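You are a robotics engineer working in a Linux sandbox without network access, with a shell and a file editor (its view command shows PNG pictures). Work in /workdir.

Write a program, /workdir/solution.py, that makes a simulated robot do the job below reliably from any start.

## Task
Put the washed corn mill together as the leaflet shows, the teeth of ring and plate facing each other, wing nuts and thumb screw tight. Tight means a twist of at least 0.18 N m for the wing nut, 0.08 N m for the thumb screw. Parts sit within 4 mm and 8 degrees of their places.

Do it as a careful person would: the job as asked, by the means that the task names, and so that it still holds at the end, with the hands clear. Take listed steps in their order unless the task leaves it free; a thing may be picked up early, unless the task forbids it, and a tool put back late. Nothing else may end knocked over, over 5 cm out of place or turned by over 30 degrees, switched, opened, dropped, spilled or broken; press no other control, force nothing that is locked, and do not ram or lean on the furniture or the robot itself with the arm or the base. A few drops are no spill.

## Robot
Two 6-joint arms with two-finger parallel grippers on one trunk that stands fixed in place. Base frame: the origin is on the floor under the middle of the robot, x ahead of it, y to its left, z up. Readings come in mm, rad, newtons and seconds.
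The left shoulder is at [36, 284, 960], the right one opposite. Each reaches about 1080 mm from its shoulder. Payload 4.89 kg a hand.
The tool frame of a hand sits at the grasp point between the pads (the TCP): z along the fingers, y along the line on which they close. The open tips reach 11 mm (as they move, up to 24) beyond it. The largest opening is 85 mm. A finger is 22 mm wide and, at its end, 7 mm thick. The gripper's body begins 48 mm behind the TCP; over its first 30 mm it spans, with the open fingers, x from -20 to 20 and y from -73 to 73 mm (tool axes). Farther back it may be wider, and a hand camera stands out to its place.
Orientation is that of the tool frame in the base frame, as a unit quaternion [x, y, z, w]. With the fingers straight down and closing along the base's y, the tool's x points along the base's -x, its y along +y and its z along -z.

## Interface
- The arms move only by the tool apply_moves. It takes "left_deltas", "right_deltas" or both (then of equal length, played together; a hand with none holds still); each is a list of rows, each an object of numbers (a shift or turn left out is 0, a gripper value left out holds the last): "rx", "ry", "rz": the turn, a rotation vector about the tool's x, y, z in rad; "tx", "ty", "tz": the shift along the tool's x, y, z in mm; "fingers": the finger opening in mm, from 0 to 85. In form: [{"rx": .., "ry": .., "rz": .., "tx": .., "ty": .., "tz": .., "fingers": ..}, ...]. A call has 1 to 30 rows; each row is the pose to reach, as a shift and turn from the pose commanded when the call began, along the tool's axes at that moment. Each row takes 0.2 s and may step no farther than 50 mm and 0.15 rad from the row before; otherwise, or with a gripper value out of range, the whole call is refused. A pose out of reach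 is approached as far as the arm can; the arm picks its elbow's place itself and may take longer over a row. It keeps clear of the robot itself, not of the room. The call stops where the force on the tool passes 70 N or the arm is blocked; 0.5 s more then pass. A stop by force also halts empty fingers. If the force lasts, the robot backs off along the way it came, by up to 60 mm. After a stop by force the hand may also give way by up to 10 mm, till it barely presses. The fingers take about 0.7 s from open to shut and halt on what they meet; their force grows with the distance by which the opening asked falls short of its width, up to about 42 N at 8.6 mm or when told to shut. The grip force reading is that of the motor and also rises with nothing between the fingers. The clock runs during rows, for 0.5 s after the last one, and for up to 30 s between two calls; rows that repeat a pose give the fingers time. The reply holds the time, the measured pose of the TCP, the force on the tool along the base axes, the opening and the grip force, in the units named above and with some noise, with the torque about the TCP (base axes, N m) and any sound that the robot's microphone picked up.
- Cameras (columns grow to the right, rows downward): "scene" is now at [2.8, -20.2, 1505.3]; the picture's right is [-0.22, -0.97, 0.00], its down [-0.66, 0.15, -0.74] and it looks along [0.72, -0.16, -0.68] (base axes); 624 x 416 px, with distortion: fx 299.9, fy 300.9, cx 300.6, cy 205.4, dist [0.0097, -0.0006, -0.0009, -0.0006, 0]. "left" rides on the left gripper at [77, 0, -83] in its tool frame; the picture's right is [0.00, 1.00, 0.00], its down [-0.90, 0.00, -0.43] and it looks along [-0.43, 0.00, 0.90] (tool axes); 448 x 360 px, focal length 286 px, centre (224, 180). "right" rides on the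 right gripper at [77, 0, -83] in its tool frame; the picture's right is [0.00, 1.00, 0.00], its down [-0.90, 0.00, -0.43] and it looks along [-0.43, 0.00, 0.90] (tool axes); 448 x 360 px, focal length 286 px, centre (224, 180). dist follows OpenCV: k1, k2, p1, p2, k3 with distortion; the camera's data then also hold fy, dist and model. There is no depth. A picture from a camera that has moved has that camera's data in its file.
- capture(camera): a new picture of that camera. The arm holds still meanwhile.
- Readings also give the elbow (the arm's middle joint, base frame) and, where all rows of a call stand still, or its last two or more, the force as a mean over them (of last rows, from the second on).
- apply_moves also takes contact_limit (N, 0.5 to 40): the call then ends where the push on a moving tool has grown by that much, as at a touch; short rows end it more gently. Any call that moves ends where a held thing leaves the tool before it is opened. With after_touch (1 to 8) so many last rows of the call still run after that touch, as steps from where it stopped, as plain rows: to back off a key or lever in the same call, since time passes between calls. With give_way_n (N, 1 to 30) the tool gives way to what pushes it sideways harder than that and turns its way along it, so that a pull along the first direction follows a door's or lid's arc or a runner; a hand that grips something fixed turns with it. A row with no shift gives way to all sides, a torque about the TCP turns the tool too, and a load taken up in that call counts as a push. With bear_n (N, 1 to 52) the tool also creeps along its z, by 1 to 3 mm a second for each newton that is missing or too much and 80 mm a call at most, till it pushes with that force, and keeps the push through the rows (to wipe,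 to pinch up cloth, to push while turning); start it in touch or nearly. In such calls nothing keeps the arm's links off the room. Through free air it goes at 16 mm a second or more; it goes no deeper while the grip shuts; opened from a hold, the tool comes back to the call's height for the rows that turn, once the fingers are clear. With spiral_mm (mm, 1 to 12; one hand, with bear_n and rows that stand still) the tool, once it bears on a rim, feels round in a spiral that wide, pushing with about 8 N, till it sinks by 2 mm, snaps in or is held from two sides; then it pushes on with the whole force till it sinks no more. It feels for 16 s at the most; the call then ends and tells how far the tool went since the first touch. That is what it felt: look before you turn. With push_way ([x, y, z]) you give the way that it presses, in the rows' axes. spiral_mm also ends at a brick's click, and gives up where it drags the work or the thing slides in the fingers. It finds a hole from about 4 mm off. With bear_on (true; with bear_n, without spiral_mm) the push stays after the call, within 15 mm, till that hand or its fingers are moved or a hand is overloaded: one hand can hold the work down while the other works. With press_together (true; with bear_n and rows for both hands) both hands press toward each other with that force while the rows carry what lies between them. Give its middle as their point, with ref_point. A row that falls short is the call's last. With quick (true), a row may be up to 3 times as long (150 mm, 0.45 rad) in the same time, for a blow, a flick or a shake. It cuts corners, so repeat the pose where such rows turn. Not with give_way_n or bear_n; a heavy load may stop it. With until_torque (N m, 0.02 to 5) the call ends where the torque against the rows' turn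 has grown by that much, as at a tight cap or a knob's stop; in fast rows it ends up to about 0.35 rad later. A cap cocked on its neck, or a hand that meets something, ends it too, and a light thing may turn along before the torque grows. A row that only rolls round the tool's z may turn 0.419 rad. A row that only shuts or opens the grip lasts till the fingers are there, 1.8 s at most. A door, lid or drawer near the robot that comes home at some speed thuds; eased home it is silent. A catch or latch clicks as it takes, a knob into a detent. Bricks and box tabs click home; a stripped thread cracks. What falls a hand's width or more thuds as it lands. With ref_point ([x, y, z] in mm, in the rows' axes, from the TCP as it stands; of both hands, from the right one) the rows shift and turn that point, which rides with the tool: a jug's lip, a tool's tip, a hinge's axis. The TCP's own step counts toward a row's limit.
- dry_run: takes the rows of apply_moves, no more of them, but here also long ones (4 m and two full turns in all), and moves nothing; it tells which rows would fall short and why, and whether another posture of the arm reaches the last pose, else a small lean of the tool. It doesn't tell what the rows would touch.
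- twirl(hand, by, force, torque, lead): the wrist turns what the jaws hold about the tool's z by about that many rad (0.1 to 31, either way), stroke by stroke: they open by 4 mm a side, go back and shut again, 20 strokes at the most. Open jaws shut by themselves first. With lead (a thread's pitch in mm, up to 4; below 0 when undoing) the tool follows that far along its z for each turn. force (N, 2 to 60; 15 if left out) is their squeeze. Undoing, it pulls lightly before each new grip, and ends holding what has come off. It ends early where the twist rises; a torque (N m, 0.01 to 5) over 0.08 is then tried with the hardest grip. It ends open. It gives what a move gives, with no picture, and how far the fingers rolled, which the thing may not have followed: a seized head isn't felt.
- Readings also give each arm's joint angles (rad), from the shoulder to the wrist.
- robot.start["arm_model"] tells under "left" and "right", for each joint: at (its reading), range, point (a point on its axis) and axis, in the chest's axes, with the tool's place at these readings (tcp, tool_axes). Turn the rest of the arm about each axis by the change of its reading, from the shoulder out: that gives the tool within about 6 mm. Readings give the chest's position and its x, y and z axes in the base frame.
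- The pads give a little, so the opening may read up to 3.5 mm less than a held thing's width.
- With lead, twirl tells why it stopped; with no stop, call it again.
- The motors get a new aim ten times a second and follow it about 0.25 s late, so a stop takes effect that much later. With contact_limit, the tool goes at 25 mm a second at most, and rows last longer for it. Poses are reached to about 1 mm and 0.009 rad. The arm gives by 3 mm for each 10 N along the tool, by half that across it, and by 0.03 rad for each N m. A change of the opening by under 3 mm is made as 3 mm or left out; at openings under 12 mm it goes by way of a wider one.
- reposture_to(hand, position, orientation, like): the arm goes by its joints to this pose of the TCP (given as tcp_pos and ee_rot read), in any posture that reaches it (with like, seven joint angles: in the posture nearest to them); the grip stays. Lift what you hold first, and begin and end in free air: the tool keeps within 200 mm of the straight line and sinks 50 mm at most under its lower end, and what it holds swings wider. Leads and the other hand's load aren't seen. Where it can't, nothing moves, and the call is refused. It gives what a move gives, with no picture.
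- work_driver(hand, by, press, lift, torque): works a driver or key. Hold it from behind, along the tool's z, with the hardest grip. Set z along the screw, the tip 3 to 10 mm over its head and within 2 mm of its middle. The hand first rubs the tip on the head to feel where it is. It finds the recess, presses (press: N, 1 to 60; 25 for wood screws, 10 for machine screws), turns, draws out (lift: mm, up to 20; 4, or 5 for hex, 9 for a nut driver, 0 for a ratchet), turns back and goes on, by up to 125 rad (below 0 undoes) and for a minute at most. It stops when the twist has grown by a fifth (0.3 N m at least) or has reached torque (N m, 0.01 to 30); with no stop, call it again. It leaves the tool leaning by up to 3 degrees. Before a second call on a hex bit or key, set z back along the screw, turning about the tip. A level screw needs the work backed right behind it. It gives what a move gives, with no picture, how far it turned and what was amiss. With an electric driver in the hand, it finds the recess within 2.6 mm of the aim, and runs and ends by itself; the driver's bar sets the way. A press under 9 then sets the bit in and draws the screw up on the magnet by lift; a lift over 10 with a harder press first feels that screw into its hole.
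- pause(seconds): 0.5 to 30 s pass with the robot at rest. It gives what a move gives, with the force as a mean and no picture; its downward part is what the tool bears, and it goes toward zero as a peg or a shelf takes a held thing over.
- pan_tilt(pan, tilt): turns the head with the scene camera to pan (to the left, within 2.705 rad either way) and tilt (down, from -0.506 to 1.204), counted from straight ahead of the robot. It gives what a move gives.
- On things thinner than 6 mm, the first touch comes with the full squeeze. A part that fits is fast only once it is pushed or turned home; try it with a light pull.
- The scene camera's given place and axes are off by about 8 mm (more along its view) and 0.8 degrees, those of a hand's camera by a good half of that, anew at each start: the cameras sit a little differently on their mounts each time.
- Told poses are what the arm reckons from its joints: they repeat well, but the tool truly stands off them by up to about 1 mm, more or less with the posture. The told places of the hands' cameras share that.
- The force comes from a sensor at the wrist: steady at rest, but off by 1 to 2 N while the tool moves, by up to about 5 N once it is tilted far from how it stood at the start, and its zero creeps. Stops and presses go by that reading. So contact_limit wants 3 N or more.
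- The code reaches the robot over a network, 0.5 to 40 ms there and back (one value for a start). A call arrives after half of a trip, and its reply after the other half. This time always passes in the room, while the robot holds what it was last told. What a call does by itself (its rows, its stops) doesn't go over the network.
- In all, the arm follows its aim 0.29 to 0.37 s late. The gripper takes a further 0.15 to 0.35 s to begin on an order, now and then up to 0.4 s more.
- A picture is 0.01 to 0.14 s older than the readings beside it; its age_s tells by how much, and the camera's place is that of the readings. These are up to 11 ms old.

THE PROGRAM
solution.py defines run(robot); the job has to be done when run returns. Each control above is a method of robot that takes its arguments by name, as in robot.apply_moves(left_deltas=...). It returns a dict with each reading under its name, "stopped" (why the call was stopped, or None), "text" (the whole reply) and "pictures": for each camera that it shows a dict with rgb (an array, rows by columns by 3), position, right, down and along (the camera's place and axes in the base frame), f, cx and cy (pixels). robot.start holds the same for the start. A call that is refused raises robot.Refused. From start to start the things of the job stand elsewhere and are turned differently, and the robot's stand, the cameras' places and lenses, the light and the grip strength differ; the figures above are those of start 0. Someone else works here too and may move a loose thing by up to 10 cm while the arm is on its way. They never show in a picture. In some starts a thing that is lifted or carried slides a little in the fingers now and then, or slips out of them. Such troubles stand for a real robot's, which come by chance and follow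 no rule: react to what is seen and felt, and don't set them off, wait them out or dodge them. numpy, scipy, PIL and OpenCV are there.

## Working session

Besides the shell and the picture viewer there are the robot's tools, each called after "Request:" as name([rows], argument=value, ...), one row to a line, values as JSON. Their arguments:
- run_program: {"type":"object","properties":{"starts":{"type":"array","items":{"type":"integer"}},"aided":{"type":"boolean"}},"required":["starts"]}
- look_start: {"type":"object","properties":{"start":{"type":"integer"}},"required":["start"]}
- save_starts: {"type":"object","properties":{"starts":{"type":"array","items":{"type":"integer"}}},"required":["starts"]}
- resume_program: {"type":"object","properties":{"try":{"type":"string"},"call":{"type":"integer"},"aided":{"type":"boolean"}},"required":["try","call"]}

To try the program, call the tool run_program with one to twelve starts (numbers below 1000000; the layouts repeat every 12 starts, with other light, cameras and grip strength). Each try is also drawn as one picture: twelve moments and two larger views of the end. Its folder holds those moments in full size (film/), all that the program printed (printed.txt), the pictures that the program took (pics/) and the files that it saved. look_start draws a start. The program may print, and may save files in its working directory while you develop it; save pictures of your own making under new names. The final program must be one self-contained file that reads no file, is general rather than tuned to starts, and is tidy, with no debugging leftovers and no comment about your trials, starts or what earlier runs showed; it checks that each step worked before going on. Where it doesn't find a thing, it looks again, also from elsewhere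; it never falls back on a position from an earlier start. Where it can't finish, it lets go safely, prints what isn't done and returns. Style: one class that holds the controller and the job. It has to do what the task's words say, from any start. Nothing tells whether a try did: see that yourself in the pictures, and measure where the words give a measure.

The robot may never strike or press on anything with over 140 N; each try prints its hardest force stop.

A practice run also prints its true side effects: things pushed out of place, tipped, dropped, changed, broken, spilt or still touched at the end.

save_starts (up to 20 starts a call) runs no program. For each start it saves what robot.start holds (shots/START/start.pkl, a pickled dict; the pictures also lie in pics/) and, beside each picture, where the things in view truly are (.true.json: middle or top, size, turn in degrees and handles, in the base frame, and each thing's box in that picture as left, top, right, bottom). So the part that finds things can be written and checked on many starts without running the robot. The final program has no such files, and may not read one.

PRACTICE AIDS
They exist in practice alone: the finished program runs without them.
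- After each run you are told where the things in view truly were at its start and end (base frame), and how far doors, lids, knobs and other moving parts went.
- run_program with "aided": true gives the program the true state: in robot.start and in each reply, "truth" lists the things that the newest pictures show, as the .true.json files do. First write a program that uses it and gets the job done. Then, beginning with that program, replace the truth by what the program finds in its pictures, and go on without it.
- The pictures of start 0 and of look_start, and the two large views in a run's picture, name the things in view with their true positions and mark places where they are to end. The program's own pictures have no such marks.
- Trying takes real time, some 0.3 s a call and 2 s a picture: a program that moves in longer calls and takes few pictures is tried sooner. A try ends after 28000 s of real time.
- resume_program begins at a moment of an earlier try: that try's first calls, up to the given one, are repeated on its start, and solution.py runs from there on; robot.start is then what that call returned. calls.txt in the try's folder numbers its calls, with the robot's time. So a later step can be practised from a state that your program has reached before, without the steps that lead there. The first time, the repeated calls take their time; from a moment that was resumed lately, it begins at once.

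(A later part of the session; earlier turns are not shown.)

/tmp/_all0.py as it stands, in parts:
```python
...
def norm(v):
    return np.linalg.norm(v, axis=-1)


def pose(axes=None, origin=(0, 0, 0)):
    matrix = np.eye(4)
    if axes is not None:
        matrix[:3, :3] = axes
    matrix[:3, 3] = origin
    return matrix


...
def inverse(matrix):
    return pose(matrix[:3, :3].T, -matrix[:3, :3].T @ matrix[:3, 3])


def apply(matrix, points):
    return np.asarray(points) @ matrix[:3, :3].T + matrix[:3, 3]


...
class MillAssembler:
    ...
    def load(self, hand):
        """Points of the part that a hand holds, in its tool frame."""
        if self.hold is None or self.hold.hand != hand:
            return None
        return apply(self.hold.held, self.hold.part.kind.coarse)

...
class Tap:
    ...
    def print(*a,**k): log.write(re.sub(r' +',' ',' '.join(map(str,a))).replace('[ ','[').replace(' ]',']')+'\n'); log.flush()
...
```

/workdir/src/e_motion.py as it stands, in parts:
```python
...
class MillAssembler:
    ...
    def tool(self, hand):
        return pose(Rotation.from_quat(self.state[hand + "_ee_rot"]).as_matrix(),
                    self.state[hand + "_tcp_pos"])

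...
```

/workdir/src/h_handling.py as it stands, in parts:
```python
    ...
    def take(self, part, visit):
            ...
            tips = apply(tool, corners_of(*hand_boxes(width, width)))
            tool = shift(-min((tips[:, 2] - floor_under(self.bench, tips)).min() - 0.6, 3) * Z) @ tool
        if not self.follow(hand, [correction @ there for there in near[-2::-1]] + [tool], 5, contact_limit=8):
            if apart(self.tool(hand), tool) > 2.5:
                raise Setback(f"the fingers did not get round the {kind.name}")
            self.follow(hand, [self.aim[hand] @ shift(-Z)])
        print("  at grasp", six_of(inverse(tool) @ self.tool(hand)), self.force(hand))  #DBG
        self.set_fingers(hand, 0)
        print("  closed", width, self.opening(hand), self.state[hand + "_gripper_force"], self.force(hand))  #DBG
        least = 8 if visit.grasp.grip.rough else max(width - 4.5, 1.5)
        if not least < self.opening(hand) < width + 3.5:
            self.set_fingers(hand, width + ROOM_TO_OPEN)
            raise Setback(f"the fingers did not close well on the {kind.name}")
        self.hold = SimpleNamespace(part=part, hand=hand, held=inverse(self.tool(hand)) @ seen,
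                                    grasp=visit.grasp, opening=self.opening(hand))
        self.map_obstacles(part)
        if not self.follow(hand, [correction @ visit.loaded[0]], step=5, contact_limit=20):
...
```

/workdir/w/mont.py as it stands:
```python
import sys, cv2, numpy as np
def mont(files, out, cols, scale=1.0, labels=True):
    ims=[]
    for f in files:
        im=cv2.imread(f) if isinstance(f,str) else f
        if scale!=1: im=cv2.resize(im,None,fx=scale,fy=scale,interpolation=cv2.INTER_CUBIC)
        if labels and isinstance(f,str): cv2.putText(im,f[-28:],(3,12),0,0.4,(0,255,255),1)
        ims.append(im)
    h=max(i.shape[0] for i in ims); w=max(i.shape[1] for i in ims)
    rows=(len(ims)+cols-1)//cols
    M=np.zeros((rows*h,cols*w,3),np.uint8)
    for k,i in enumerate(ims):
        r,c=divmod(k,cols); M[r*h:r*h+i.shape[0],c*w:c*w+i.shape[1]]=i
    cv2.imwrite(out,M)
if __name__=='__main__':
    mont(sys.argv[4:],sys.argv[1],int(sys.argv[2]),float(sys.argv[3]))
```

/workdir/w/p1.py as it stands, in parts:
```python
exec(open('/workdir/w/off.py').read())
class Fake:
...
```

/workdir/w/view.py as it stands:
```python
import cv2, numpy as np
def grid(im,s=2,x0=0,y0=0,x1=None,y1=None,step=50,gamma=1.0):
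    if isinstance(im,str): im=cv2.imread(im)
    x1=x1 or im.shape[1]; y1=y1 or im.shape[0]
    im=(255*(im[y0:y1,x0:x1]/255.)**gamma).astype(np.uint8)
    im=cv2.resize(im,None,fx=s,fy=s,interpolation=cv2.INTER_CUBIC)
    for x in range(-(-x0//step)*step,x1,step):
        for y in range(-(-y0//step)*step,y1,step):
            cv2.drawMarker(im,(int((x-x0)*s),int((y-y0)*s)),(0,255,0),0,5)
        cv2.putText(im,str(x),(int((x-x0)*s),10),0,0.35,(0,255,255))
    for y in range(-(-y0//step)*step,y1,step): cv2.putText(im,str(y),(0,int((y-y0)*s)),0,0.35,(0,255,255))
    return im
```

Request:
run_program(starts=[36,37,38,39,40,41,42,43,44,45,46,47], aided=true)

```text
start 36: the program ran to its end; ended at 2236 s after 918 calls; force stops 1, the hardest at 92 N; side effects: none; picture: runs/026_start36/film.png
truly, at the start (base frame, mm): feed auger middle [774.0, 169.0, 756.0], turned 88.0 degrees; grinding ring middle [673.0, -9.0, 777.0], turned -90.0 degrees; grinding plate middle [889.0, 70.0, 754.0], turned 106.0 degrees; brass collar middle [649.0, -161.0, 759.0], turned -79.0 degrees; yoke middle [863.0, 186.0, 758.0], turned 142.0 degrees; nylon spacer middle [1014.0, -107.0, 753.0], turned 3.0 degrees; crank middle [925.0, -359.0, 830.0], turned -90.0 degrees; hopper middle [777.0, -514.0, 778.0], turned -175.0 degrees; wooden hopper lid middle [864.0, -239.0, 757.0], turned 17.0 degrees; small enamel cup middle [769.0, -6.0, 757.0], turned -33.0 degrees; wing nut middle [716.0, -281.0, 747.0], turned -5.0 degrees; wing nut middle [872.0, -399.0, 747.0], turned 33.0 degrees; thumb screw middle [937.0, -430.0, 746.0], turned 126.0 degrees
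truly, at the end (base frame, mm): grinding ring middle [880.0, -26.0, 889.0], turned -90.0 degrees; grinding plate middle [880.0, -12.0, 888.0], turned -90.0 degrees; brass collar middle [880.0, 5.0, 888.0], turned -90.0 degrees; yoke middle [880.0, 41.0, 884.0], turned -90.0 degrees; nylon spacer middle [880.0, -141.0, 889.0], turned 90.0 degrees; crank middle [880.0, -187.0, 845.0], turned -89.0 degrees; hopper middle [880.0, -75.0, 954.0], turned -12.0 degrees; wooden hopper lid middle [879.0, -75.0, 1002.0], turned 14.0 degrees; small enamel cup middle [881.0, -9.0, 769.0], turned 73.0 degrees; wing nut middle [932.0, 28.0, 886.0], turned 120.0 degrees; wing nut middle [828.0, 28.0, 886.0], turned 50.0 degrees; thumb screw middle [880.0, -158.0, 919.0], turned 93.0 degrees

start 37: the program ran to its end; ended at 1820 s after 765 calls; force stops 0; side effects: none; picture: runs/026_start37/film.png
truly, at the start (base frame, mm): feed auger middle [676.0, 335.0, 764.0], turned -90.0 degrees; grinding ring middle [673.0, 191.0, 777.0], turned -90.0 degrees; grinding plate middle [653.0, -95.0, 757.0], turned -3.0 degrees; brass collar middle [744.0, 15.0, 751.0], turned -14.0 degrees; yoke middle [882.0, 390.0, 758.0], turned 117.0 degrees; nylon spacer middle [747.0, 368.0, 753.0], turned -175.0 degrees; crank middle [925.0, -159.0, 830.0], turned -90.0 degrees; hopper middle [833.0, -215.0, 778.0], turned -96.0 degrees; wooden hopper lid middle [935.0, 0.0, 757.0], turned 108.0 degrees; small enamel cup middle [774.0, 251.0, 757.0], turned -86.0 degrees; wing nut middle [745.0, 165.0, 747.0], turned -64.0 degrees; wing nut middle [631.0, -243.0, 747.0], turned 172.0 degrees; thumb screw middle [730.0, -123.0, 746.0], turned 42.0 degrees
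truly, at the end (base frame, mm): grinding ring middle [880.0, 173.0, 889.0], turned -90.0 degrees; grinding plate middle [880.0, 187.0, 889.0], turned -89.0 degrees; brass collar middle [880.0, 205.0, 888.0], turned -90.0 degrees; yoke middle [880.0, 241.0, 884.0], turned -90.0 degrees; crank middle [882.0, 12.0, 845.0], turned -91.0 degrees; hopper middle [880.0, 125.0, 954.0], turned 70.0 degrees; wooden hopper lid middle [880.0, 126.0, 1002.0], turned 136.0 degrees; small enamel cup middle [881.0, 191.0, 769.0], turned 79.0 degrees; wing nut middle [828.0, 228.0, 886.0], turned 70.0 degrees; wing nut middle [932.0, 228.0, 886.0], turned -12.0 degrees; thumb screw middle [879.0, 42.0, 919.0], turned -91.0 degrees

start 38: the program ran to its end; ended at 3725 s after 2028 calls; force stops 0; side effects: none; picture: runs/026_start38/film.png
truly, at the start (base frame, mm): feed auger middle [676.0, -65.0, 764.0], turned -90.0 degrees; grinding ring middle [673.0, -209.0, 777.0], turned -90.0 degrees; grinding plate middle [713.0, -331.0, 756.0], turned 180.0 degrees; brass collar middle [749.0, -146.0, 751.0], turned 13.0 degrees; yoke middle [877.0, -26.0, 758.0], turned 124.0 degrees; nylon spacer middle [790.0, -207.0, 753.0], turned -160.0 degrees; crank middle [925.0, -559.0, 830.0], turned -90.0 degrees; hopper middle [767.0, -593.0, 778.0], turned -107.0 degrees; wooden hopper lid middle [856.0, -445.0, 757.0], turned -90.0 degrees; small enamel cup middle [740.0, -37.0, 757.0], turned -14.0 degrees; wing nut middle [939.0, -462.0, 747.0], turned 86.0 degrees; wing nut middle [942.0, -422.0, 747.0], turned -168.0 degrees; thumb screw middle [870.0, -588.0, 746.0], turned 46.0 degrees
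truly, at the end (base frame, mm): feed auger middle [880.0, -278.0, 889.0], turned -90.0 degrees; grinding ring middle [880.0, -219.0, 876.0], turned -90.0 degrees; grinding plate middle [880.0, -207.0, 888.0], turned -90.0 degrees; brass collar middle [800.0, 81.0, 748.0], turned 81.0 degrees; yoke middle [877.0, -26.0, 758.0], turned 124.0 degrees; nylon spacer middle [790.0, -207.0, 753.0], turned -160.0 degrees; crank middle [925.0, -559.0, 830.0], turned -90.0 degrees; hopper middle [767.0, -593.0, 778.0], turned -107.0 degrees; wooden hopper lid middle [856.0, -445.0, 757.0], turned -90.0 degrees; small enamel cup middle [740.0, -37.0, 757.0], turned -14.0 degrees; wing nut middle [939.0, -462.0, 747.0], turned 86.0 degrees; wing nut middle [942.0, -422.0, 747.0], turned -168.0 degrees; thumb screw middle [870.0, -588.0, 746.0], turned 46.0 degrees

start 39: the program ran to its end; ended at 4462 s after 2334 calls; force stops 0; side effects: none; picture: runs/026_start39/film.png
truly, at the start (base frame, mm): feed auger middle [704.0, -54.0, 764.0], turned 175.0 degrees; grinding ring middle [673.0, -109.0, 777.0], turned -90.0 degrees; grinding plate middle [673.0, 70.0, 776.0], turned -173.0 degrees; brass collar middle [604.0, 39.0, 750.0], turned -58.0 degrees; yoke middle [780.0, 121.0, 758.0], turned 54.0 degrees; nylon spacer middle [628.0, -222.0, 753.0], turned 106.0 degrees; crank middle [925.0, -459.0, 830.0], turned -90.0 degrees; hopper middle [741.0, -451.0, 778.0], turned 108.0 degrees; wooden hopper lid middle [868.0, -310.0, 757.0], turned 180.0 degrees; small enamel cup middle [947.0, -19.0, 757.0], turned -98.0 degrees; wing nut middle [617.0, -167.0, 747.0], turned -133.0 degrees; wing nut middle [722.0, -217.0, 747.0], turned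 128.0 degrees; new brass impeller middle [700.0, 330.0, 752.0], turned -90.0 degrees
truly, at the end (base frame, mm): feed auger middle [880.0, -178.0, 889.0], turned -90.0 degrees; grinding ring middle [882.0, -120.0, 876.0], turned -90.0 degrees; grinding plate middle [881.0, -107.0, 889.0], turned -90.0 degrees; brass collar middle [769.0, 9.0, 750.0], turned 60.0 degrees; yoke middle [780.0, 121.0, 758.0], turned 54.0 degrees; nylon spacer middle [628.0, -222.0, 753.0], turned 106.0 degrees; crank middle [925.0, -459.0, 830.0], turned -90.0 degrees; hopper middle [741.0, -451.0, 778.0], turned 108.0 degrees; wooden hopper lid middle [868.0, -310.0, 757.0], turned 180.0 degrees; small enamel cup middle [947.0, -19.0, 757.0], turned -98.0 degrees; wing nut middle [617.0, -167.0, 747.0], turned -133.0 degrees; wing nut middle [722.0, -217.0, 747.0], turned 128.0 degrees

start 40: the program ran to its end; ended at 2631 s after 1555 calls; force stops 1, the hardest at 80 N; side effects: none; picture: runs/026_start40/film.png
truly, at the start (base frame, mm): feed auger middle [351.0, 564.0, 764.0], turned -49.0 degrees; grinding ring middle [517.0, 435.0, 777.0], turned -45.0 degrees; grinding plate middle [639.0, 337.0, 759.0], turned -50.0 degrees; brass collar middle [548.0, 528.0, 751.0], turned -11.0 degrees; yoke middle [611.0, 724.0, 758.0], turned 85.0 degrees; nylon spacer middle [865.0, 213.0, 753.0], turned 70.0 degrees; crank middle [943.0, 365.0, 830.0], turned -45.0 degrees; hopper middle [841.0, 491.0, 778.0], turned -54.0 degrees; wooden hopper lid middle [760.0, 364.0, 757.0], turned -89.0 degrees; small enamel cup middle [488.0, 587.0, 757.0], turned -35.0 degrees; wing nut middle [647.0, 419.0, 747.0], turned -52.0 degrees; wing nut middle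 [578.0, 359.0, 755.0], turned -96.0 degrees; thumb screw middle [794.0, 122.0, 746.0], turned -51.0 degrees
truly, at the end (base frame, mm): feed auger middle [713.0, 532.0, 889.0], turned -45.0 degrees; grinding ring middle [671.0, 573.0, 876.0], turned -45.0 degrees; grinding plate middle [662.0, 583.0, 888.0], turned -45.0 degrees; brass collar middle [432.0, 725.0, 750.0], turned 36.0 degrees; yoke middle [612.0, 724.0, 758.0], turned 85.0 degrees; nylon spacer middle [865.0, 213.0, 753.0], turned 70.0 degrees; crank middle [943.0, 365.0, 830.0], turned -45.0 degrees; hopper middle [841.0, 491.0, 778.0], turned -54.0 degrees; wooden hopper lid middle [760.0, 364.0, 757.0], turned -89.0 degrees; small enamel cup middle [488.0, 587.0, 757.0], turned -35.0 degrees; wing nut middle [647.0, 419.0, 747.0], turned -52.0 degrees; wing nut middle [578.0, 359.0, 755.0], turned -96.0 degrees; thumb screw middle [794.0, 122.0, 746.0], turned -51.0 degrees; scrap tray middle [339.0, 820.0, 751.0], turned -45.0 degrees; leaflet middle [572.0, 1010.0, 873.0], turned -45.0 degrees

start 41: the program did not end by itself; ended at 783 s after 376 calls; force stops 0; side effects: cm screw is still touched; picture: runs/026_start41/film.png
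truly, at the start (base frame, mm): feed auger middle [676.0, 135.0, 764.0], turned -90.0 degrees; grinding ring middle [673.0, -9.0, 777.0], turned -90.0 degrees; grinding plate middle [995.0, -241.0, 749.0], turned 51.0 degrees; brass collar middle [626.0, 25.0, 751.0], turned -15.0 degrees; yoke middle [893.0, 220.0, 758.0], turned 59.0 degrees; nylon spacer middle [981.0, -335.0, 753.0], turned 22.0 degrees; crank middle [925.0, -359.0, 830.0], turned -90.0 degrees; hopper middle [767.0, -426.0, 778.0], turned -166.0 degrees; wooden hopper lid middle [766.0, -220.0, 757.0], turned 71.0 degrees; small enamel cup middle [795.0, 105.0, 757.0], turned 13.0 degrees; wing nut middle [619.0, -139.0, 747.0], turned -90.0 degrees; wing nut middle [628.0, -300.0, 747.0], turned 44.0 degrees; thumb screw middle [679.0, -94.0, 757.0], turned 29.0 degrees
truly, at the end (base frame, mm): feed auger middle [880.0, -81.0, 889.0], turned -90.0 degrees; grinding ring middle [880.0, -19.0, 876.0], turned -89.0 degrees; grinding plate middle [880.0, -6.0, 888.0], turned -89.0 degrees; brass collar middle [626.0, 25.0, 751.0], turned -15.0 degrees; yoke middle [893.0, 220.0, 758.0], turned 59.0 degrees; crank middle [925.0, -359.0, 830.0], turned -90.0 degrees; hopper middle [767.0, -426.0, 778.0], turned -166.0 degrees; wooden hopper lid middle [766.0, -220.0, 757.0], turned 71.0 degrees; small enamel cup middle [795.0, 105.0, 757.0], turned 13.0 degrees; wing nut middle [619.0, -139.0, 747.0], turned -90.0 degrees; wing nut middle [628.0, -300.0, 747.0], turned 44.0 degrees; thumb screw middle [880.0, 20.0, 883.0], turned 180.0 degrees; scrap tray middle [820.0, 390.0, 751.0], turned -90.0 degrees; leaflet middle [1119.0, 360.0, 873.0], turned -90.0 degrees

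start 42: the program did not end by itself; ended at 1298 s after 565 calls; force stops 0; side effects: none; picture: runs/026_start42/film.png
truly, at the start (base frame, mm): feed auger middle [828.0, 288.0, 756.0], turned 178.0 degrees; grinding ring middle [673.0, -9.0, 777.0], turned -90.0 degrees; grinding plate middle [881.0, 90.0, 749.0], turned -90.0 degrees; brass collar middle [751.0, 90.0, 751.0], turned 23.0 degrees; yoke middle [846.0, 174.0, 758.0], turned 84.0 degrees; nylon spacer middle [863.0, -343.0, 753.0], turned -106.0 degrees; crank middle [925.0, -359.0, 830.0], turned -90.0 degrees; hopper middle [753.0, -394.0, 778.0], turned -2.0 degrees; wooden hopper lid middle [925.0, -211.0, 757.0], turned 25.0 degrees; small enamel cup middle [780.0, 13.0, 757.0], turned -81.0 degrees; wing nut middle [981.0, -355.0, 747.0], turned 63.0 degrees; wing nut middle [846.0, -427.0, 747.0], turned 43.0 degrees; thumb screw middle [772.0, -253.0, 746.0], turned -61.0 degrees
truly, at the end (base frame, mm): yoke middle [880.0, 41.0, 884.0], turned -90.0 degrees; crank middle [786.0, 179.0, 779.0], turned 47.0 degrees; hopper middle [753.0, -394.0, 778.0], turned -2.0 degrees; wooden hopper lid middle [925.0, -211.0, 757.0], turned 25.0 degrees; small enamel cup middle [779.0, 12.0, 757.0], turned -81.0 degrees; wing nut middle [694.0, 96.0, 755.0], turned -80.0 degrees; wing nut middle [932.0, 28.0, 886.0], turned -59.0 degrees; thumb screw middle [772.0, -253.0, 746.0], turned -61.0 degrees; scrap tray middle [820.0, 390.0, 751.0], turned -90.0 degrees; new brass impeller middle [700.0, 430.0, 752.0], turned -90.0 degrees

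start 43: the program did not end by itself; ended at 646 s after 300 calls; force stops 0; side effects: cm nut1 is still touched; picture: runs/026_start43/film.png
truly, at the start (base frame, mm): feed auger middle [676.0, 135.0, 764.0], turned -90.0 degrees; grinding ring middle [673.0, -9.0, 777.0], turned -90.0 degrees; grinding plate middle [674.0, -123.0, 760.0], turned -100.0 degrees; brass collar middle [782.0, -152.0, 751.0], turned -129.0 degrees; yoke middle [933.0, 167.0, 758.0], turned -149.0 degrees; nylon spacer middle [671.0, -308.0, 761.0], turned -79.0 degrees; crank middle [925.0, -359.0, 830.0], turned -90.0 degrees; hopper middle [786.0, -491.0, 778.0], turned 164.0 degrees; wooden hopper lid middle [925.0, -213.0, 757.0], turned 147.0 degrees; small enamel cup middle [771.0, 129.0, 757.0], turned 158.0 degrees; wing nut middle [794.0, 29.0, 747.0], turned 90.0 degrees; wing nut middle [670.0, -415.0, 747.0], turned 152.0 degrees; thumb screw middle [677.0, -260.0, 754.0], turned -161.0 degrees
truly, at the end (base frame, mm): feed auger middle [880.0, -81.0, 889.0], turned -90.0 degrees; grinding ring middle [880.0, -26.0, 889.0], turned -90.0 degrees; grinding plate middle [880.0, -14.0, 889.0], turned -90.0 degrees; brass collar middle [880.0, 3.0, 889.0], turned 90.0 degrees; yoke middle [880.0, 42.0, 884.0], turned -90.0 degrees; crank middle [925.0, -359.0, 830.0], turned -90.0 degrees; wooden hopper lid middle [925.0, -213.0, 757.0], turned 147.0 degrees; small enamel cup middle [771.0, 129.0, 757.0], turned 158.0 degrees; wing nut middle [794.0, 29.0, 747.0], turned 90.0 degrees; wing nut middle [931.0, 26.0, 901.0], turned 124.0 degrees; leaflet middle [1177.0, -257.0, 873.0], turned -82.0 degrees; leaflet middle [1119.0, 360.0, 873.0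], turned -90.0 degrees; scrap tray middle [820.0, 390.0, 751.0], turned -90.0 degrees

start 44: the program ran to its end; ended at 4716 s after 2592 calls; force stops 0; side effects: none; picture: runs/026_start44/film.png
truly, at the start (base frame, mm): feed auger middle [676.0, 135.0, 764.0], turned -90.0 degrees; grinding ring middle [673.0, -9.0, 777.0], turned -90.0 degrees; grinding plate middle [766.0, -55.0, 749.0], turned -7.0 degrees; brass collar middle [724.0, 24.0, 751.0], turned 89.0 degrees; yoke middle [1028.0, 44.0, 758.0], turned 71.0 degrees; nylon spacer middle [681.0, -313.0, 761.0], turned -66.0 degrees; crank middle [925.0, -359.0, 830.0], turned -90.0 degrees; hopper middle [716.0, -456.0, 778.0], turned -3.0 degrees; wooden hopper lid middle [845.0, -211.0, 757.0], turned 92.0 degrees; small enamel cup middle [760.0, 143.0, 757.0], turned 3.0 degrees; wing nut middle [751.0, -374.0, 747.0], turned 8.0 degrees; wing nut middle [674.0, -231.0, 755.0], turned -86.0 degrees; thumb screw middle [735.0, -242.0, 746.0], turned -166.0 degrees
truly, at the end (base frame, mm): feed auger middle [880.0, -77.0, 889.0], turned -90.0 degrees; grinding ring middle [880.0, -18.0, 876.0], turned -90.0 degrees; grinding plate middle [880.0, -6.0, 888.0], turned -90.0 degrees; brass collar middle [880.0, 14.0, 888.0], turned 91.0 degrees; yoke middle [872.0, 227.0, 766.0], turned -89.0 degrees; nylon spacer middle [681.0, -313.0, 761.0], turned -66.0 degrees; crank middle [925.0, -359.0, 830.0], turned -90.0 degrees; hopper middle [716.0, -456.0, 778.0], turned -3.0 degrees; wooden hopper lid middle [845.0, -211.0, 757.0], turned 92.0 degrees; small enamel cup middle [760.0, 143.0, 757.0], turned 3.0 degrees; wing nut middle [751.0, -374.0, 747.0],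 turned 8.0 degrees; wing nut middle [674.0, -231.0, 755.0], turned -86.0 degrees; thumb screw middle [735.0, -242.0, 746.0], turned -166.0 degrees

start 45: the program did not end by itself; ended at 713 s after 325 calls; force stops 0; side effects: none; picture: runs/026_start45/film.png
truly, at the start (base frame, mm): feed auger middle [676.0, 35.0, 764.0], turned -90.0 degrees; grinding ring middle [673.0, -109.0, 777.0], turned -90.0 degrees; grinding plate middle [800.0, -22.0, 768.0], turned 54.0 degrees; brass collar middle [621.0, -200.0, 751.0], turned -15.0 degrees; yoke middle [814.0, 131.0, 758.0], turned -100.0 degrees; nylon spacer middle [880.0, -313.0, 753.0], turned 74.0 degrees; crank middle [925.0, -459.0, 830.0], turned -90.0 degrees; hopper middle [649.0, -548.0, 778.0], turned 140.0 degrees; wooden hopper lid middle [756.0, -333.0, 758.0], turned -143.0 degrees; small enamel cup middle [808.0, 44.0, 757.0], turned -1.0 degrees; wing nut middle [888.0, -381.0, 747.0], turned -152.0 degrees; wing nut middle [803.0, -200.0, 749.0], turned 47.0 degrees; thumb screw middle [814.0, -546.0, 746.0], turned -56.0 degrees
truly, at the end (base frame, mm): feed auger middle [880.0, -181.0, 889.0], turned -90.0 degrees; grinding ring middle [880.0, -126.0, 889.0], turned -90.0 degrees; grinding plate middle [880.0, -114.0, 889.0], turned -90.0 degrees; brass collar middle [880.0, -97.0, 889.0], turned -90.0 degrees; yoke middle [879.0, -58.0, 884.0], turned -90.0 degrees; nylon spacer middle [880.0, -313.0, 753.0], turned 74.0 degrees; crank middle [925.0, -459.0, 830.0], turned -90.0 degrees; hopper middle [649.0, -548.0, 778.0], turned 140.0 degrees; wooden hopper lid middle [756.0, -333.0, 758.0], turned -143.0 degrees; small enamel cup middle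 [808.0, 44.0, 757.0], turned -1.0 degrees; wing nut middle [932.0, -72.0, 886.0], turned -6.0 degrees; wing nut middle [803.0, -200.0, 749.0], turned 47.0 degrees; leaflet middle [1163.0, -450.0, 873.0], turned -109.0 degrees

start 46: the program ran to its end; ended at 6254 s after 2921 calls; force stops 1, the hardest at 91 N; side effects: cm screw on the floor; picture: runs/026_start46/film.png
truly, at the start (base frame, mm): feed auger middle [652.0, 105.0, 764.0], turned 68.0 degrees; grinding ring middle [673.0, -109.0, 777.0], turned -90.0 degrees; grinding plate middle [979.0, -293.0, 749.0], turned 148.0 degrees; brass collar middle [689.0, -371.0, 759.0], turned -100.0 degrees; yoke middle [777.0, 79.0, 758.0], turned -154.0 degrees; nylon spacer middle [737.0, -423.0, 753.0], turned 3.0 degrees; crank middle [925.0, -459.0, 830.0], turned -90.0 degrees; hopper middle [833.0, -517.0, 778.0], turned -67.0 degrees; wooden hopper lid middle [839.0, -303.0, 757.0], turned 172.0 degrees; small enamel cup middle [885.0, 117.0, 757.0], turned 13.0 degrees; wing nut middle [647.0, -310.0, 755.0], turned 132.0 degrees; wing nut middle [707.0, -158.0, 755.0], turned 111.0 degrees; thumb screw middle [645.0, -546.0, 746.0], turned 94.0 degrees
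truly, at the end (base frame, mm): grinding ring middle [880.0, -120.0, 876.0], turned -90.0 degrees; grinding plate middle [733.0, 180.0, 749.0], turned 138.0 degrees; brass collar middle [880.0, -100.0, 888.0], turned 90.0 degrees; yoke middle [879.0, -58.0, 884.0], turned -91.0 degrees; crank middle [880.0, -287.0, 845.0], turned -90.0 degrees; hopper middle [833.0, -517.0, 778.0], turned -67.0 degrees; wooden hopper lid middle [770.0, 40.0, 757.0], turned 98.0 degrees; small enamel cup middle [885.0, 117.0, 757.0], turned 13.0 degrees; wing nut middle [828.0, -72.0, 886.0], turned 71.0 degrees; wing nut middle [932.0, -72.0, 886.0], turned -97.0 degrees; thumb screw middle [597.0, 167.0, 6.0], turned -65.0 degrees

start 47: the program ran to its end; ended at 6180 s after 2996 calls; force stops 0; side effects: none; picture: runs/026_start47/film.png
truly, at the start (base frame, mm): feed auger middle [739.0, -54.0, 757.0], turned -178.0 degrees; grinding ring middle [673.0, -109.0, 777.0], turned -90.0 degrees; grinding plate middle [1019.0, -293.0, 749.0], turned -37.0 degrees; brass collar middle [781.0, -132.0, 751.0], turned 76.0 degrees; yoke middle [889.0, 20.0, 758.0], turned 81.0 degrees; nylon spacer middle [744.0, -167.0, 753.0], turned 79.0 degrees; crank middle [925.0, -459.0, 830.0], turned -90.0 degrees; hopper middle [672.0, -531.0, 778.0], turned 169.0 degrees; wooden hopper lid middle [897.0, -303.0, 757.0], turned -86.0 degrees; small enamel cup middle [736.0, 129.0, 757.0], turned 19.0 degrees; wing nut middle [731.0, -222.0, 747.0], turned 29.0 degrees; wing nut middle [799.0, -271.0, 747.0], turned 70.0 degrees; thumb screw middle [754.0, -389.0, 746.0], turned 55.0 degrees
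truly, at the end (base frame, mm): feed auger middle [880.0, -179.0, 889.0], turned -90.0 degrees; grinding ring middle [880.0, -119.0, 876.0], turned -90.0 degrees; grinding plate middle [896.0, 185.0, 749.0], turned 29.0 degrees; brass collar middle [880.0, -100.0, 888.0], turned -90.0 degrees; yoke middle [880.0, -59.0, 884.0], turned -90.0 degrees; nylon spacer middle [880.0, -241.0, 889.0], turned 90.0 degrees; crank middle [880.0, -287.0, 845.0], turned -91.0 degrees; hopper middle [880.0, -175.0, 954.0], turned 108.0 degrees; wooden hopper lid middle [880.0, -176.0, 1002.0], turned -175.0 degrees; small enamel cup middle [879.0, -109.0, 769.0], turned -48.0 degrees; wing nut middle [932.0, -72.0, 886.0], turned 80.0 degrees; wing nut middle [828.0, -72.0, 886.0], turned -169.0 degrees; thumb screw middle [880.0, -258.0, 919.0], turned 94.0 degrees
```

```bash
cd /workdir; for s in 41 42 43 45; do echo "== $s"; tail -c 300 runs/026_start$s/printed.txt; tail -n 2 runs/026_start$s/log.txt | cut -c1-200; tail -n 1 runs/026_start$s/calls.txt | cut -c1-150; ls -l --time-style=full-iso runs/026_start$s/log.txt | cut -c30-70; done; ls -l --time-style=full-iso runs/026_start{36,47}/log.txt | cut -c30-70; free -m
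```

```text
== 41
[375] apply_moves stopped in row 6 (left hand): the force on the tool changed by as much as was asked; the commanded pose now lies on the row's line, as far along as the tool got
 pushed [0. 1.2] gap 26.7 skew 0.1 [0.01 -0. -0.12] [-1.5 2.9 -1.1]
376 782.8 s pause
1 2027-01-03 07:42:59.239115699 +0000 run
== 42
examined wing nut 2 0.49 at [-186.7 127. 14.4] up [0.31 0.95 -0.] err [-0.5 1.1 -0.7]
 plan 6.2 l 9.3 w34 ox-5 d2.5 | lean40 az10 s1 c0.7 | lean49 az179 s1 c5.4
565 1298.0 s capture
9 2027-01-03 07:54:19.635144397 +0000 run
== 43
[297] apply_moves stopped in row 9 (right hand): the force on the tool changed by as much as was asked; the commanded pose now lies on the row's line, as far along as the tool got
 pushed [1.2 -1.2] gap 11.0 skew 0.1 [0.28 0.06 -0.] [1.4 -0.5 0.7]
300 645.7 s capture
7 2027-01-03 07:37:19.587101373 +0000 run
== 45
examined wing nut 2 0.51 at [-77.3 -70. 8.5] up [0.37 0.92 0.13] err [-0.6 -0.1 0.2]
 plan 9.2 NONE
325 713.0 s capture
9 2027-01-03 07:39:06.411105879 +0000 run
26 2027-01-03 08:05:44.563173286 +0000 ru
70 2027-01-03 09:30:09.499386917 +0000 ru
               total        used        free      shared  buff/cache   available
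Mem:            3984         354        3438          13         426        3629
Swap:              0           0           0
```

```bash
cd /workdir && for s in 36 38 39 44; do echo "== $s"; awk '/##### ring/{f=1} /##### plate/{f=0} f' runs/026_start$s/log.txt | grep -E "plan|pushed|inspect|Setback" | cut -c1-150 | head -7; done
```

```text
== 36
 plan 0.9 l 3.7 w58 ox10 d11.0 | lean0 az90 s1 c6.0 | lean15 az179 s1 c1.8
Setback: the ring has slid too far in the fingers.
 plan 0.9 l 3.7 w58 ox-10 d11.0 | lean0 az29 s1 c6.0 | lean15 az179 s1 c1.8
 pushed [0. 0.] gap 0.2 skew 0.0 [0.21 -0. -0.54] [0.2 0.4 -0.7]
 inspect 2 0.63 0.63 mill 0.64 [-0.14 0. -0.68] [-1.84 0. -0.53] at [-0.1 3.3 148.7] up [0.97 0.25 -0.03] err [-0.3 -1.1 0.7]
== 38
 plan 0.9 r 3.6 w58 ox10 d11.0 | lean0 az-89 s1 c6.0 | lean0 az-90 s1 c1.8
 pushed [0. 0.] gap 10.0 skew 0.1 [-0.22 0. 2.4] [-1.1 -1.4 2.7]
 pushed [0. 0.] gap 0.1 skew 0.2 [-0.24 0. 0.49] [0.8 6.5 0.6]
 inspect 2 0.47 0.47 mill 0.46 [0.14 -5.4 1.07] [1.11 -0. 0.28] at [0.1 -2.1 150.6] up [-0.06 1. 0.02] err [0.3 -14.8 14.7]
== 39
 plan 0.9 r 3.6 w58 ox10 d11.0 | lean0 az-89 s1 c6.0 | lean0 az89 s1 c1.8
 pushed [0. 0.] gap -0.7 skew 0.1 [-0.51 0. 0.15] [0.1 1.2 -0.3]
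 inspect 2 0.5 0.5 mill 0.56 [-0.05 -1. 6.37] [0.12 -0. -0.62] at [-0. 2.3 155.9] up [-0.02 1. 0.] err [-1.5 -13.9 20.4]
 plan 7.2 r 6.1 w58 ox10 d11.0 | lean30 az179 s1 c1.1 | lean0 az89 s1 c1.8
Setback: the fingers did not close well on the ring.
 inspect 2 0.51 0.51 mill 0.57 [-0.09 -0.84 6.25] [0.35 -0. -0.09] at [-0.1 2.5 155.8] up [-0.02 1. 0.01] err [-0.5 -10.8 20.3]
 plan 6.9 r 5.9 w58 ox-10 d11.0 | lean0 az-90 s1 c0.9 | lean0 az89 s1 c1.8
== 44
 plan 0.9 l 3.7 w58 ox10 d11.0 | lean0 az89 s1 c6.0 | lean15 az179 s1 c1.8
 pushed [0. 0.] gap -2.6 skew 0.1 [0.51 -0. -0.89] [2.2 2.1 -0.9]
 inspect 2 0.38 0.4 mill 0.53 [0.71 -5.93 0.66] [1.15 -0. 1.05] at [0.7 -2.6 150.2] up [0.97 0.26 0.02] err [2.1 -16. 14.6]
```

```bash
cd /workdir; cat > w/ih.py <<'E'
import re,glob,sys,numpy as np
for f in sorted(glob.glob(f'/workdir/runs/{sys.argv[1]}*/log.txt')):
    part='';n=0;out=[];tot=0
    for l in open(f):
        if l.startswith('examined'): part=l.split()[1]
        if l.startswith(' lifted'): n=0
        if l.startswith(' in hand'):
            n+=1; tot+=1; A=[np.array(x.split(),float) for x in re.findall(r'\[([^\]]*)\]',l)]
            if len(A)<5: continue
            if np.linalg.norm(A[0])>2.5 or np.linalg.norm(A[1])>5: out.append('%s#%d %s d%.0f r%.0f e%.0f'%(part,n,'/'.join(l.split()[2:4]),*map(np.linalg.norm,(A[0],A[1],A[4]))))
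    print(f[-15:-8],tot,len(out),'; '.join(out[:7]))
E
python w/ih.py 026; cat runs/026*/log.txt | grep -E "^Setback|FAILED|Error" | sort | uniq -c | sort -rn | head -24
```

```text
start36 44 8 auger#1 0.48/0.69 d3 r2 e4; ring#3 0.46/0.7 d6 r6 e6; ring#4 0.44/0.54 d6 r5 e1; wing#1 0.66/0.71 d3 r1 e1; wing#1 0.56/0.65 d5 r2 e4; wing#1 0.54/0.63 d2 r7 e1; thumb#2 0.56/0.66 d4 r2 e4
start37 37 7 auger#1 0.46/0.64 d3 r3 e4; ring#3 0.5/0.68 d6 r7 e6; ring#4 0.22/0.63 d8 r13 e8; hopper#1 0.6/0.62 d3 r2 e1; hopper#1 0.56/0.57 d5 r3 e1; cup#2 0.0/0.7 d15 r16 e11; cup#3 0.09/0.48 d16 r35 e5
start38 101 28 ring#3 0.32/0.61 d8 r1 e2; ring#4 0.21/0.52 d11 r5 e11; plate#1 0.51/0.61 d4 r1 e3; plate#3 0.52/0.61 d6 r3 e5; plate#7 0.42/0.57 d5 r2 e1; plate#2 0.27/0.39 d13 r13 e1; plate#1 0.37/0.48 d3 r1 e3
start39 107 23 auger#1 0.48/0.62 d16 r12 e3; ring#3 0.42/0.76 d11 r13 e10; plate#6 0.51/0.67 d16 r4 e16; collar#7 0.57/0.69 d5 r1 e5; collar#1 0.53/0.68 d4 r1 e3; collar#7 0.51/0.61 d3 r2 e1; collar#7 0.58/0.68 d5 r1 e4
start40 67 16 auger#1 0.48/0.62 d7 r4 e4; ring#3 0.58/0.72 d4 r5 e3; ring#4 0.57/0.81 d8 r3 e6; ring#1 0.34/0.63 d5 r7 e1; ring#3 0.61/0.69 d13 r14 e12; plate#5 0.3/0.38 d3 r10 e0; plate#1 0.44/0.57 d2 r5 e4
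start41 25 13 auger#1 0.53/0.65 d3 r3 e4; ring#3 0.48/0.7 d6 r7 e7; plate#1 0.44/0.53 d3 r3 e4; plate#2 0.44/0.54 d5 r2 e2; collar#1 0.32/0.41 d3 r14 e311; collar#2 0.39/0.7 d6 r27 e291; collar#3 0.43/0.63 d1 r8 e289
start42 26 11 auger#1 0.45/0.59 d3 r2 e4; ring#3 0.46/0.72 d9 r15 e9; collar#1 0.47/0.67 d4 r4 e4; collar#3 0.57/0.7 d5 r12 e9; collar#5 0.51/0.72 d4 r3 e12; collar#7 0.59/0.68 d6 r4 e7; collar#1 0.45/0.66 d3 r4 e3
start43 21 4 ring#3 0.57/0.7 d5 r6 e5; ring#4 0.46/0.57 d7 r5 e2; collar#2 0.57/0.68 d4 r1 e4; wing#1 0.55/0.67 d6 r2 e5
start44 113 12 auger#3 0.65/0.77 d3 r1 e3; ring#3 0.54/0.73 d10 r15 e10; plate#5 0.52/0.67 d6 r7 e6; plate#6 0.45/0.73 d12 r11 e16; collar#1 0.61/0.73 d5 r0 e4; collar#2 0.51/0.59 d7 r9 e11; collar#3 0.46/0.69 d7 r6 e3
start45 16 2 ring#3 0.47/0.75 d11 r14 e10; wing#1 0.49/0.6 d4 r4 e3
start46 82 15 ring#3 0.37/0.73 d10 r16 e10; plate#7 0.4/0.49 d3 r8 e1; plate#1 0.38/0.53 d3 r5 e3; plate#3 0.43/0.55 d2 r6 e4; plate#7 0.41/0.52 d4 r10 e1; plate#1 0.41/0.5 d4 r6 e4; plate#2 0.32/0.4 d10 r2 e24
start47 152 40 auger#1 0.58/0.69 d14 r11 e3; auger#1 0.58/0.68 d6 r3 e6; ring#3 0.61/0.75 d11 r14 e10; plate#4 0.38/0.48 d6 r1 e7; plate#3 0.38/0.5 d4 r18 e6; plate#4 0.41/0.51 d6 r2 e0; plate#7 0.4/0.5 d4 r7 e3
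     33 Setback: the plate does not go in.
     21 Setback: the collar does not go in.
     14 Setback: row 1 steps farther than a row can; nothing moved.
     11 Setback: the cup has slid too far in the fingers.
      9 Setback: the thumb screw is nowhere to be seen.
      8 Setback: the yoke does not go in.
      8 Setback: the plate is no longer where it was.
      8 Setback: the fingers did not get round the plate.
      8 Setback: the collar has slid too far in the fingers.
      7 Setback: the wing nut slipped out of the fingers.
      7 Setback: the plate slipped out of the fingers.
      6 Setback: the fingers did not close well on the wing nut.
      6 Setback: the fingers did not close well on the ring.
      6 Setback: the collar cannot be made out.
      5 FAILED the plate could not be fitted
      4 Setback: there is no way to take hold of the ring.
      4 Setback: the collar slipped out of the fingers.
      4 FAILED the collar could not be fitted
      3 Setback: the ring has slid too far in the fingers.
      3 Setback: the plate is nowhere to be seen.
      2 Setback: there is no way to take hold of the plate.
      2 Setback: the plate has slid too far in the fingers.
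      2 Setback: the plate cannot be moved out of the way.
      2 Setback: the plate cannot be made out.
```

```bash
cd /workdir && cat > w/ih2.py <<'E'
exec(open('/workdir/w/off.py').read())
import re
# true slide of held parts, from the truth in log.pkl and grasp poses
for d in sorted(glob.glob(f'/workdir/runs/{sys.argv[1]}*/log.pkl')):
    L=pickle.load(open(d,'rb')); cal=pickle.load(open(d.replace('log.','cal.'),'rb')); prev=None; out=[]; n=0
    for e in L:
        if e['cam']=='scene' or not e['truth']: continue
        h=e['cam']; st=e['state']
        if st[h+'_gripper_force']<8: prev=None; n=0; continue
        T=pose(Rotation.from_quat(st[h+'_ee_rot']).as_matrix(),st[h+'_tcp_pos']); n+=1
        c=[t for t in e['truth'] if prev is None or t['name']==prev[0]]
        if not c: continue
        t=min(c,key=lambda t:norm(np.array(t['centre'])-T[:3,3])); p=apply(inverse(T),t['centre'])
        if prev and n<=2 and norm(p-prev[1])>1.7: out.append('%s@%d %s g%s'%(t['name'][-6:],e['n'],(p-prev[1]).round(0),(-T[2,:3]).round(1)))
        prev=(t['name'],p)
    print(d[-15:-8],out)
E
python w/ih2.py 026; grep -h -A1 " lifted" runs/026*/log.txt | grep "in hand" | python -c "
import sys,re,numpy as np
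R=[]
for l in sys.stdin:
    A=[np.array(x.split(),float) for x in re.findall(r'\[([^\]]*)\]',l)]; a,b=map(float,l.split()[2:4])
    if len(A)==5 and b-a<0.08: R.append((a,*map(np.linalg.norm,(A[0],A[1],A[4]))))
R=np.array(R); print(len(R)); print(np.percentile(R,[5,25,50,75,90,97],axis=0).round(2))"; grep -h -B3 "slipped" runs/026_start{36,37,42}/log.txt | cut -c1-130 | head -24
```

```text
start36 []
start37 []
start38 [' plate@425 [-7. -0. -7.] g[-0. -0.  1.]', ' plate@488 [  7.   0. -21.] g[-0. -0.  1.]', 'collar@1609 [-3. -0. -9.] g[ 0.3 -0.   1. ]']
start39 ['collar@1659 [ 1. -1. -5.] g[-0. -0.  1.]', 'collar@1936 [ 1. -0. -4.] g[-0.3  0.   1. ]', 'collar@1964 [-2.  1. -4.] g[0.3 0.  1. ]', 'collar@1992 [-2. -1. -4.] g[0.3 0.  1. ]', 'collar@2020 [ 1.  0. -3.] g[-0.3 -0.   1. ]', 'collar@2047 [ 1. -1. -3.] g[-0. -0.  1.]']
start40 ['collar@1490 [-1.  0. -4.] g[-0. -0.  1.]']
start44 ['collar@596 [ 0.  1. -5.] g[-0.   0.3  1. ]']
start46 [' plate@755 [ -7.  -0. -15.] g[ 0.9 -0.   0.5]']
start47 []
154
[[0.43 0.17 0.16 0.46]
 [0.52 0.31 0.31 0.9 ]
 [0.56 0.52 0.45 1.33]
 [0.61 0.78 0.69 1.73]
 [0.65 1.12 1.04 2.25]
 [0.68 2.36 1.86 3.54]]
 pushed [-1.2 0.] gap 11.2 skew 0.1 [0.29 -0.49 0.] [0.9 -0.2 3.4]
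[309] apply_moves stopped in row 9 (left hand): the force on the tool changed by as much as was asked; the commanded pose now lies
 pushed [1.2 0.] gap 10.9 skew 0.1 [-0.21 0.5 -0.] [0.2 1. 3.8]
Setback: the wing nut slipped out of the fingers.
--
 drift [-0.17 -0.63 -0.26] clearance 0
[485] apply_moves stopped in row 12 (left hand): the force on the tool changed by as much as was asked; the commanded pose now lie
 pushed [0. 0.] gap 7.2 skew 0.2 [-1.46 -0.37 -0.] [-3.6 0. 0.8]
Setback: the wing nut slipped out of the fingers.
--
 drift [-0.18 -0.03 0.01] clearance 0
[368] apply_moves stopped in row 13 (left hand): the force on the tool changed by as much as was asked; the commanded pose now lie
 pushed [0. 0.] gap 12.0 skew 0.1 [-0.35 1.79 -0.] [-1.5 3.5 5.4]
Setback: the wing nut slipped out of the fingers.
--
 drift [0.04 0.13 0.12] clearance 0
[532] apply_moves stopped in row 9 (left hand): the force on the tool changed by as much as was asked; the commanded pose now lies
 pushed [0. 0.] gap 10.2 skew 0.1 [-0.66 0.12 0.] [0.1 0. 0.7]
Setback: the wing nut slipped out of the fingers.
```

```bash
cd /workdir && cat > w/lg.sh <<'E'
#!/bin/bash
# lg.sh RUN_START 'from' 'to' [pattern]
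awk -v a="$2" -v b="$3" '$0~a{f=1} f&&$0~b{exit} f' /workdir/runs/${1%_*}_start${1#*_}/log.txt | grep -E "${4:-.}" | grep -v "changed by as much\|absent" | sed -E 's/ at \[[^]]*\] up \[[^]]*\]//; s/([0-9]\.[0-9])[0-9]+([] ])/\1\2/3g' | cut -c1-${5:-130}
E
chmod +x w/lg.sh; for s in 36 42; do echo == $s; w/lg.sh 026_$s '# wing' '# spacer' 'plan|pushed|Setback|drift|hand|closed|inspect' 100 | awk '/in hand/{l=$0;next} /drift/{print l;next} {print}' | head -n 22; done
```

```text
== 36
 plan 9.1 NONE
 closed 20.6 11.9 33.1 [6.2 -1.4 3.2]
 plan 2.9 l 7.4 w34 ox-8 d4.5 | lean58 az134 s1 c3.9 | lean35 az89 s1 c1.9
 closed 34 33.7 34.0 [1.1 -1.4 2.9]
 in hand 0.58 0.58 [0.0 -0.0 0.0] [-0.0 -0. -0.2] err [-0.3 -3.8 -0.3]
 pushed [0. 0.] gap 11.2 skew 0.1 [0.11 -0.28 0.] [1.6 -0.6 4.1]
 in hand 0.59 0.61 [-0.0 0.1 -0.0] [-0.5 -0.0 0.1] err [-0.9 -3.3 -0.3]
 pushed [0. 0.] gap 11.0 skew 0.1 [0.09 -0.1 0.] [2. -0.6 3.2]
 pushed [-1.2 0.] gap 11.2 skew 0.1 [0.29 -0.49 0.] [0.9 -0.2 3.4]
 pushed [1.2 0.] gap 10.9 skew 0.1 [-0.21 0.5 -0.] [0.2 1. 3.8]
Setback: the wing nut slipped out of the fingers.
 inspect 2 0.14 0.17 mill 0.5 [3.5 -0.5 6.4] [-0.1 -3.9 0.] err [21. -46.5 144.9]
 plan 10.8 NONE
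 closed 30.06679014842729 29.6 33.9 [1.1 -0.9 1.6]
 plan 2.7 r 7.6 w34 ox-5 d4.5 | lean59 az170 s1 c1.6 | lean30 az-165 s1 c1.5
 closed 34 33.7 33.4 [-0.3 -1.4 0.3]
 in hand 0.69 0.69 [0. -0.0 0.0] [-0.0 -0.0 -0.0] err [0.2 0.3 1.1]
 pushed [0. 0.] gap 7.5 skew 0.0 [-0.31 -0.33 0.] [-0.1 -1.8 -0.5]
 inspect 2 0.65 0.65 mill 0.5 [0.0 -0.4 6.6] [-0.7 -0.0 -0.] err [0.2 -0.2 0.1]
[426] apply_moves stopped in row 24 (left hand): the torque grew by the amount asked; the commanded 
 inspect 2 0.61 0.61 mill 0.5 [-0.0 -0.3 0.4] [-0.0 0.3 -0.] err [0.2 -0.3 -0.1]
 plan 4.9 NONE
== 42
 plan 2.7 NONE
 closed 34 34.1 22.9 [-0.1 -0.4 0.5]
 plan 2.7 l 7.1 w34 ox-5 d4.5 | lean58 az-150 s1 c1.7 | lean30 az104 s1 c2.0
 closed 34 33.5 22.5 [-0.3 0.2 1.6]
 in hand 0.49 0.52 [-0.0 -0.1 -0.0] [0.0 -0. -0.6] err [0.7 1. 0.3]
 pushed [0. 0.] gap 12.0 skew 0.1 [-0.35 1.79 -0.] [-1.5 3.5 5.4]
Setback: the wing nut slipped out of the fingers.
[376] apply_moves stopped in row 3 (left hand): the held thing left the tool; the commanded pose is 
 inspect 2 0.3 0.55 mill 0.56 [0.2 -0.2 6.8] [-0.5 -1.3 0.] err [0.4 0.1 0.2]
[436] apply_moves stopped in row 23 (left hand): the torque grew by the amount asked; the commanded 
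[437] apply_moves stopped in row 2 (left hand): the held thing left the tool; the commanded pose is 
 inspect 2 0.54 0.54 mill 0.5 [0.0 -0.1 0.6] [-0.0 0.2 -0.] err [0.4 0.1 -0.9]
 plan 1.1 NONE
Setback: the arm did not get through.
 plan 1.2 NONE
 closed 24.6 25.5 23.0 [-0.8 -0.9 -2.1]
 plan 11.9 NONE
 closed 20.6 12.5 22.7 [-1. 0.2 4.6]
 plan 5.4 l 6.1 w34 ox-8 d7.0 | lean49 az-135 s1 c1.5 | lean44 az179 s1 c4.9
 closed 34 33.5 22.7 [-1. 1. 1.2]
 in hand 0.52 0.6 [-3.11 -0.8 3.2] [1.1 -8.2 -2.4] err [2.8 -0.1 -0.4]
 pushed [0. 0.] gap 10.2 skew 0.1 [-0.66 0.12 0.] [0.1 0. 0.7]
```

```bash
cd /workdir && w/lg.sh 026_37 '# cup' 'END' 'plan|pushed|Setback|hand|closed|inspect|lifted' 110 | head -n 14;  w/lg.sh 026_47 '# cup' 'END' 'plan|pushed|Setback|hand|closed|inspect|lifted' 110 | head -n 7; grep -h -B2 "steps farther" runs/026*/log.txt | cut -c1-170 | head -n 6; grep -h -B2 -A1 -E "passed|blocked|70 N" runs/026_start{36,40,46}/log.txt | cut -c1-200 | head -n 16
```

```text
 plan 1.0 l 8.3 w60 ox0 d7.0 | lean73 az63 s1 c6.0 | lean74 az179 s-1 c2.0
 closed 60 58.5 36.5 [-4.8 1.2 1.8]
 lifted 58.5 [-4.7 1.3 0.9] [0.19 -0.35 0.5]
 in hand 0.5 0.5 [0.46 -0.14 0.4] [-0.2 0.1 0.0] err [-0.9 -0.9 0.6]
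 in hand 0.0 0.7 [-0.18 -0.35 -14.6] [0.0 -16.3 -0.0] err [-10. -0.7 4.6]
Setback: the cup has slid too far in the fingers.
 in hand 0.09 0.48 [8.2 6.2 -11.8] [1. -33.1 -10.6] err [0.9 0.3 5.3]
 plan 0.9 l 7.4 w60 ox0 d4.5 | lean29 az82 s1 c4.1 | lean79 az-165 s-1 c5.4
 closed 60 58.5 37.1 [-1.4 1.3 0.9]
 lifted 58.5 [-1.5 1.1 0.2] [-0.09 -0.25 0.0]
 in hand 0.46 0.5 [0.1 -0.01 0.1] [-0.6 0.5 0.1] err [-0.5 -0.9 -0.1]
 in hand 0.49 0.54 [-0.2 -0.4 -0.3] [-0.0 -0.4 0.8] err [-1.2 -0.7 -0.6]
 pushed [0. 0.] gap 1.0 skew 0.1 [0.49 -0.36 0.] [-1.6 -0.2 2.5]
 inspect 2 0.61 0.61 mill 0.4 [0.2 0.0 0.4] [-0.1 2.1 -0.] err [-0.3 -0.9 -0.4]
 plan 0.9 r 8.6 w60 ox-2 d7.0 | lean74 az-105 s-1 c5.4 | lean74 az179 s-1 c3.4
 closed 60 58.8 32.8 [0. 2.3 4.4]
 lifted 58.8 [-0.8 1.7 3.5] [-0.63 0.23 -0.1]
 in hand 0.57 0.57 [0.6 0.0 0.4] [-0.4 -0.0 0.0] err [-0.4 0.4 1.6]
 in hand 0.47 0.73 [-7.2 1.8 -5.4] [-0.8 -15.4 -1.0] err [-3.1 -1.5 -4.6]
Setback: the cup has slid too far in the fingers.
 in hand 0.2 0.51 [7.45 -2.0 4.8] [0.2 15.0 1.4] err [0.8 -0.9 2.]
 drift [0.42 -1.17 -0.01] clearance -7.5
Setback: the collar has slid too far in the fingers.
Setback: row 1 steps farther than a row can; nothing moved.
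--
 pushed [2.4 0.] gap -2.4 skew 14.7 [1.12 1.12 44.58] [2.8 0.7 4.5]
[1540] apply_moves heard: thud
 pushed [0. 0.] gap 2.2 skew 0.1 [-0.22 0.4 -0.] [-1.1 -1. -1.9]
 pushed [-1.2 0.] gap 0.2 skew 0.2 [-1.22 0.1 -0.] [-5.1 1.1 5.8]
[906] apply_moves stopped in row 14 (left hand): the force on the tool passed its limit at 92 N (the readings are from after the stop); the commanded pose is now the measured one
Setback: the hand was held up.
--
 in hand 0.4 0.7 [-1.23 0.01 -4.5] [0.01 17.8 -0.47] at [0.6 57.9 183.9] up [0.91 0.01 0.42] err [0.3 -0.2 0.9]
 drift [0.42 -0.24 0.21] clearance 0
[1491] apply_moves stopped in row 2 (left hand): the force on the tool passed its limit at 80 N (the readings are from after the stop); the commanded pose is now the measured one
[1492] apply_moves stopped in row 3 (left hand): the force on the tool changed by as much as was asked; the commanded pose now lies on the row's line, as far along as the tool got
--
examined plate 2 0.5 at [29.7 96.9 16.1] up [-0.02 0.3 0.95] err [0.5 -0.6 -0.7]
 plan 2.6 l 5.5 w24 ox5 d4.5 | lean34 az156 s1 c6.0 | lean59 az89 s1 c4.3
[734] apply_moves stopped in row 6 (left hand): the force on the tool passed its limit at 91 N (the readings are from after the stop); the commanded pose is now the measured one
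Setback: the hand was held up.
```

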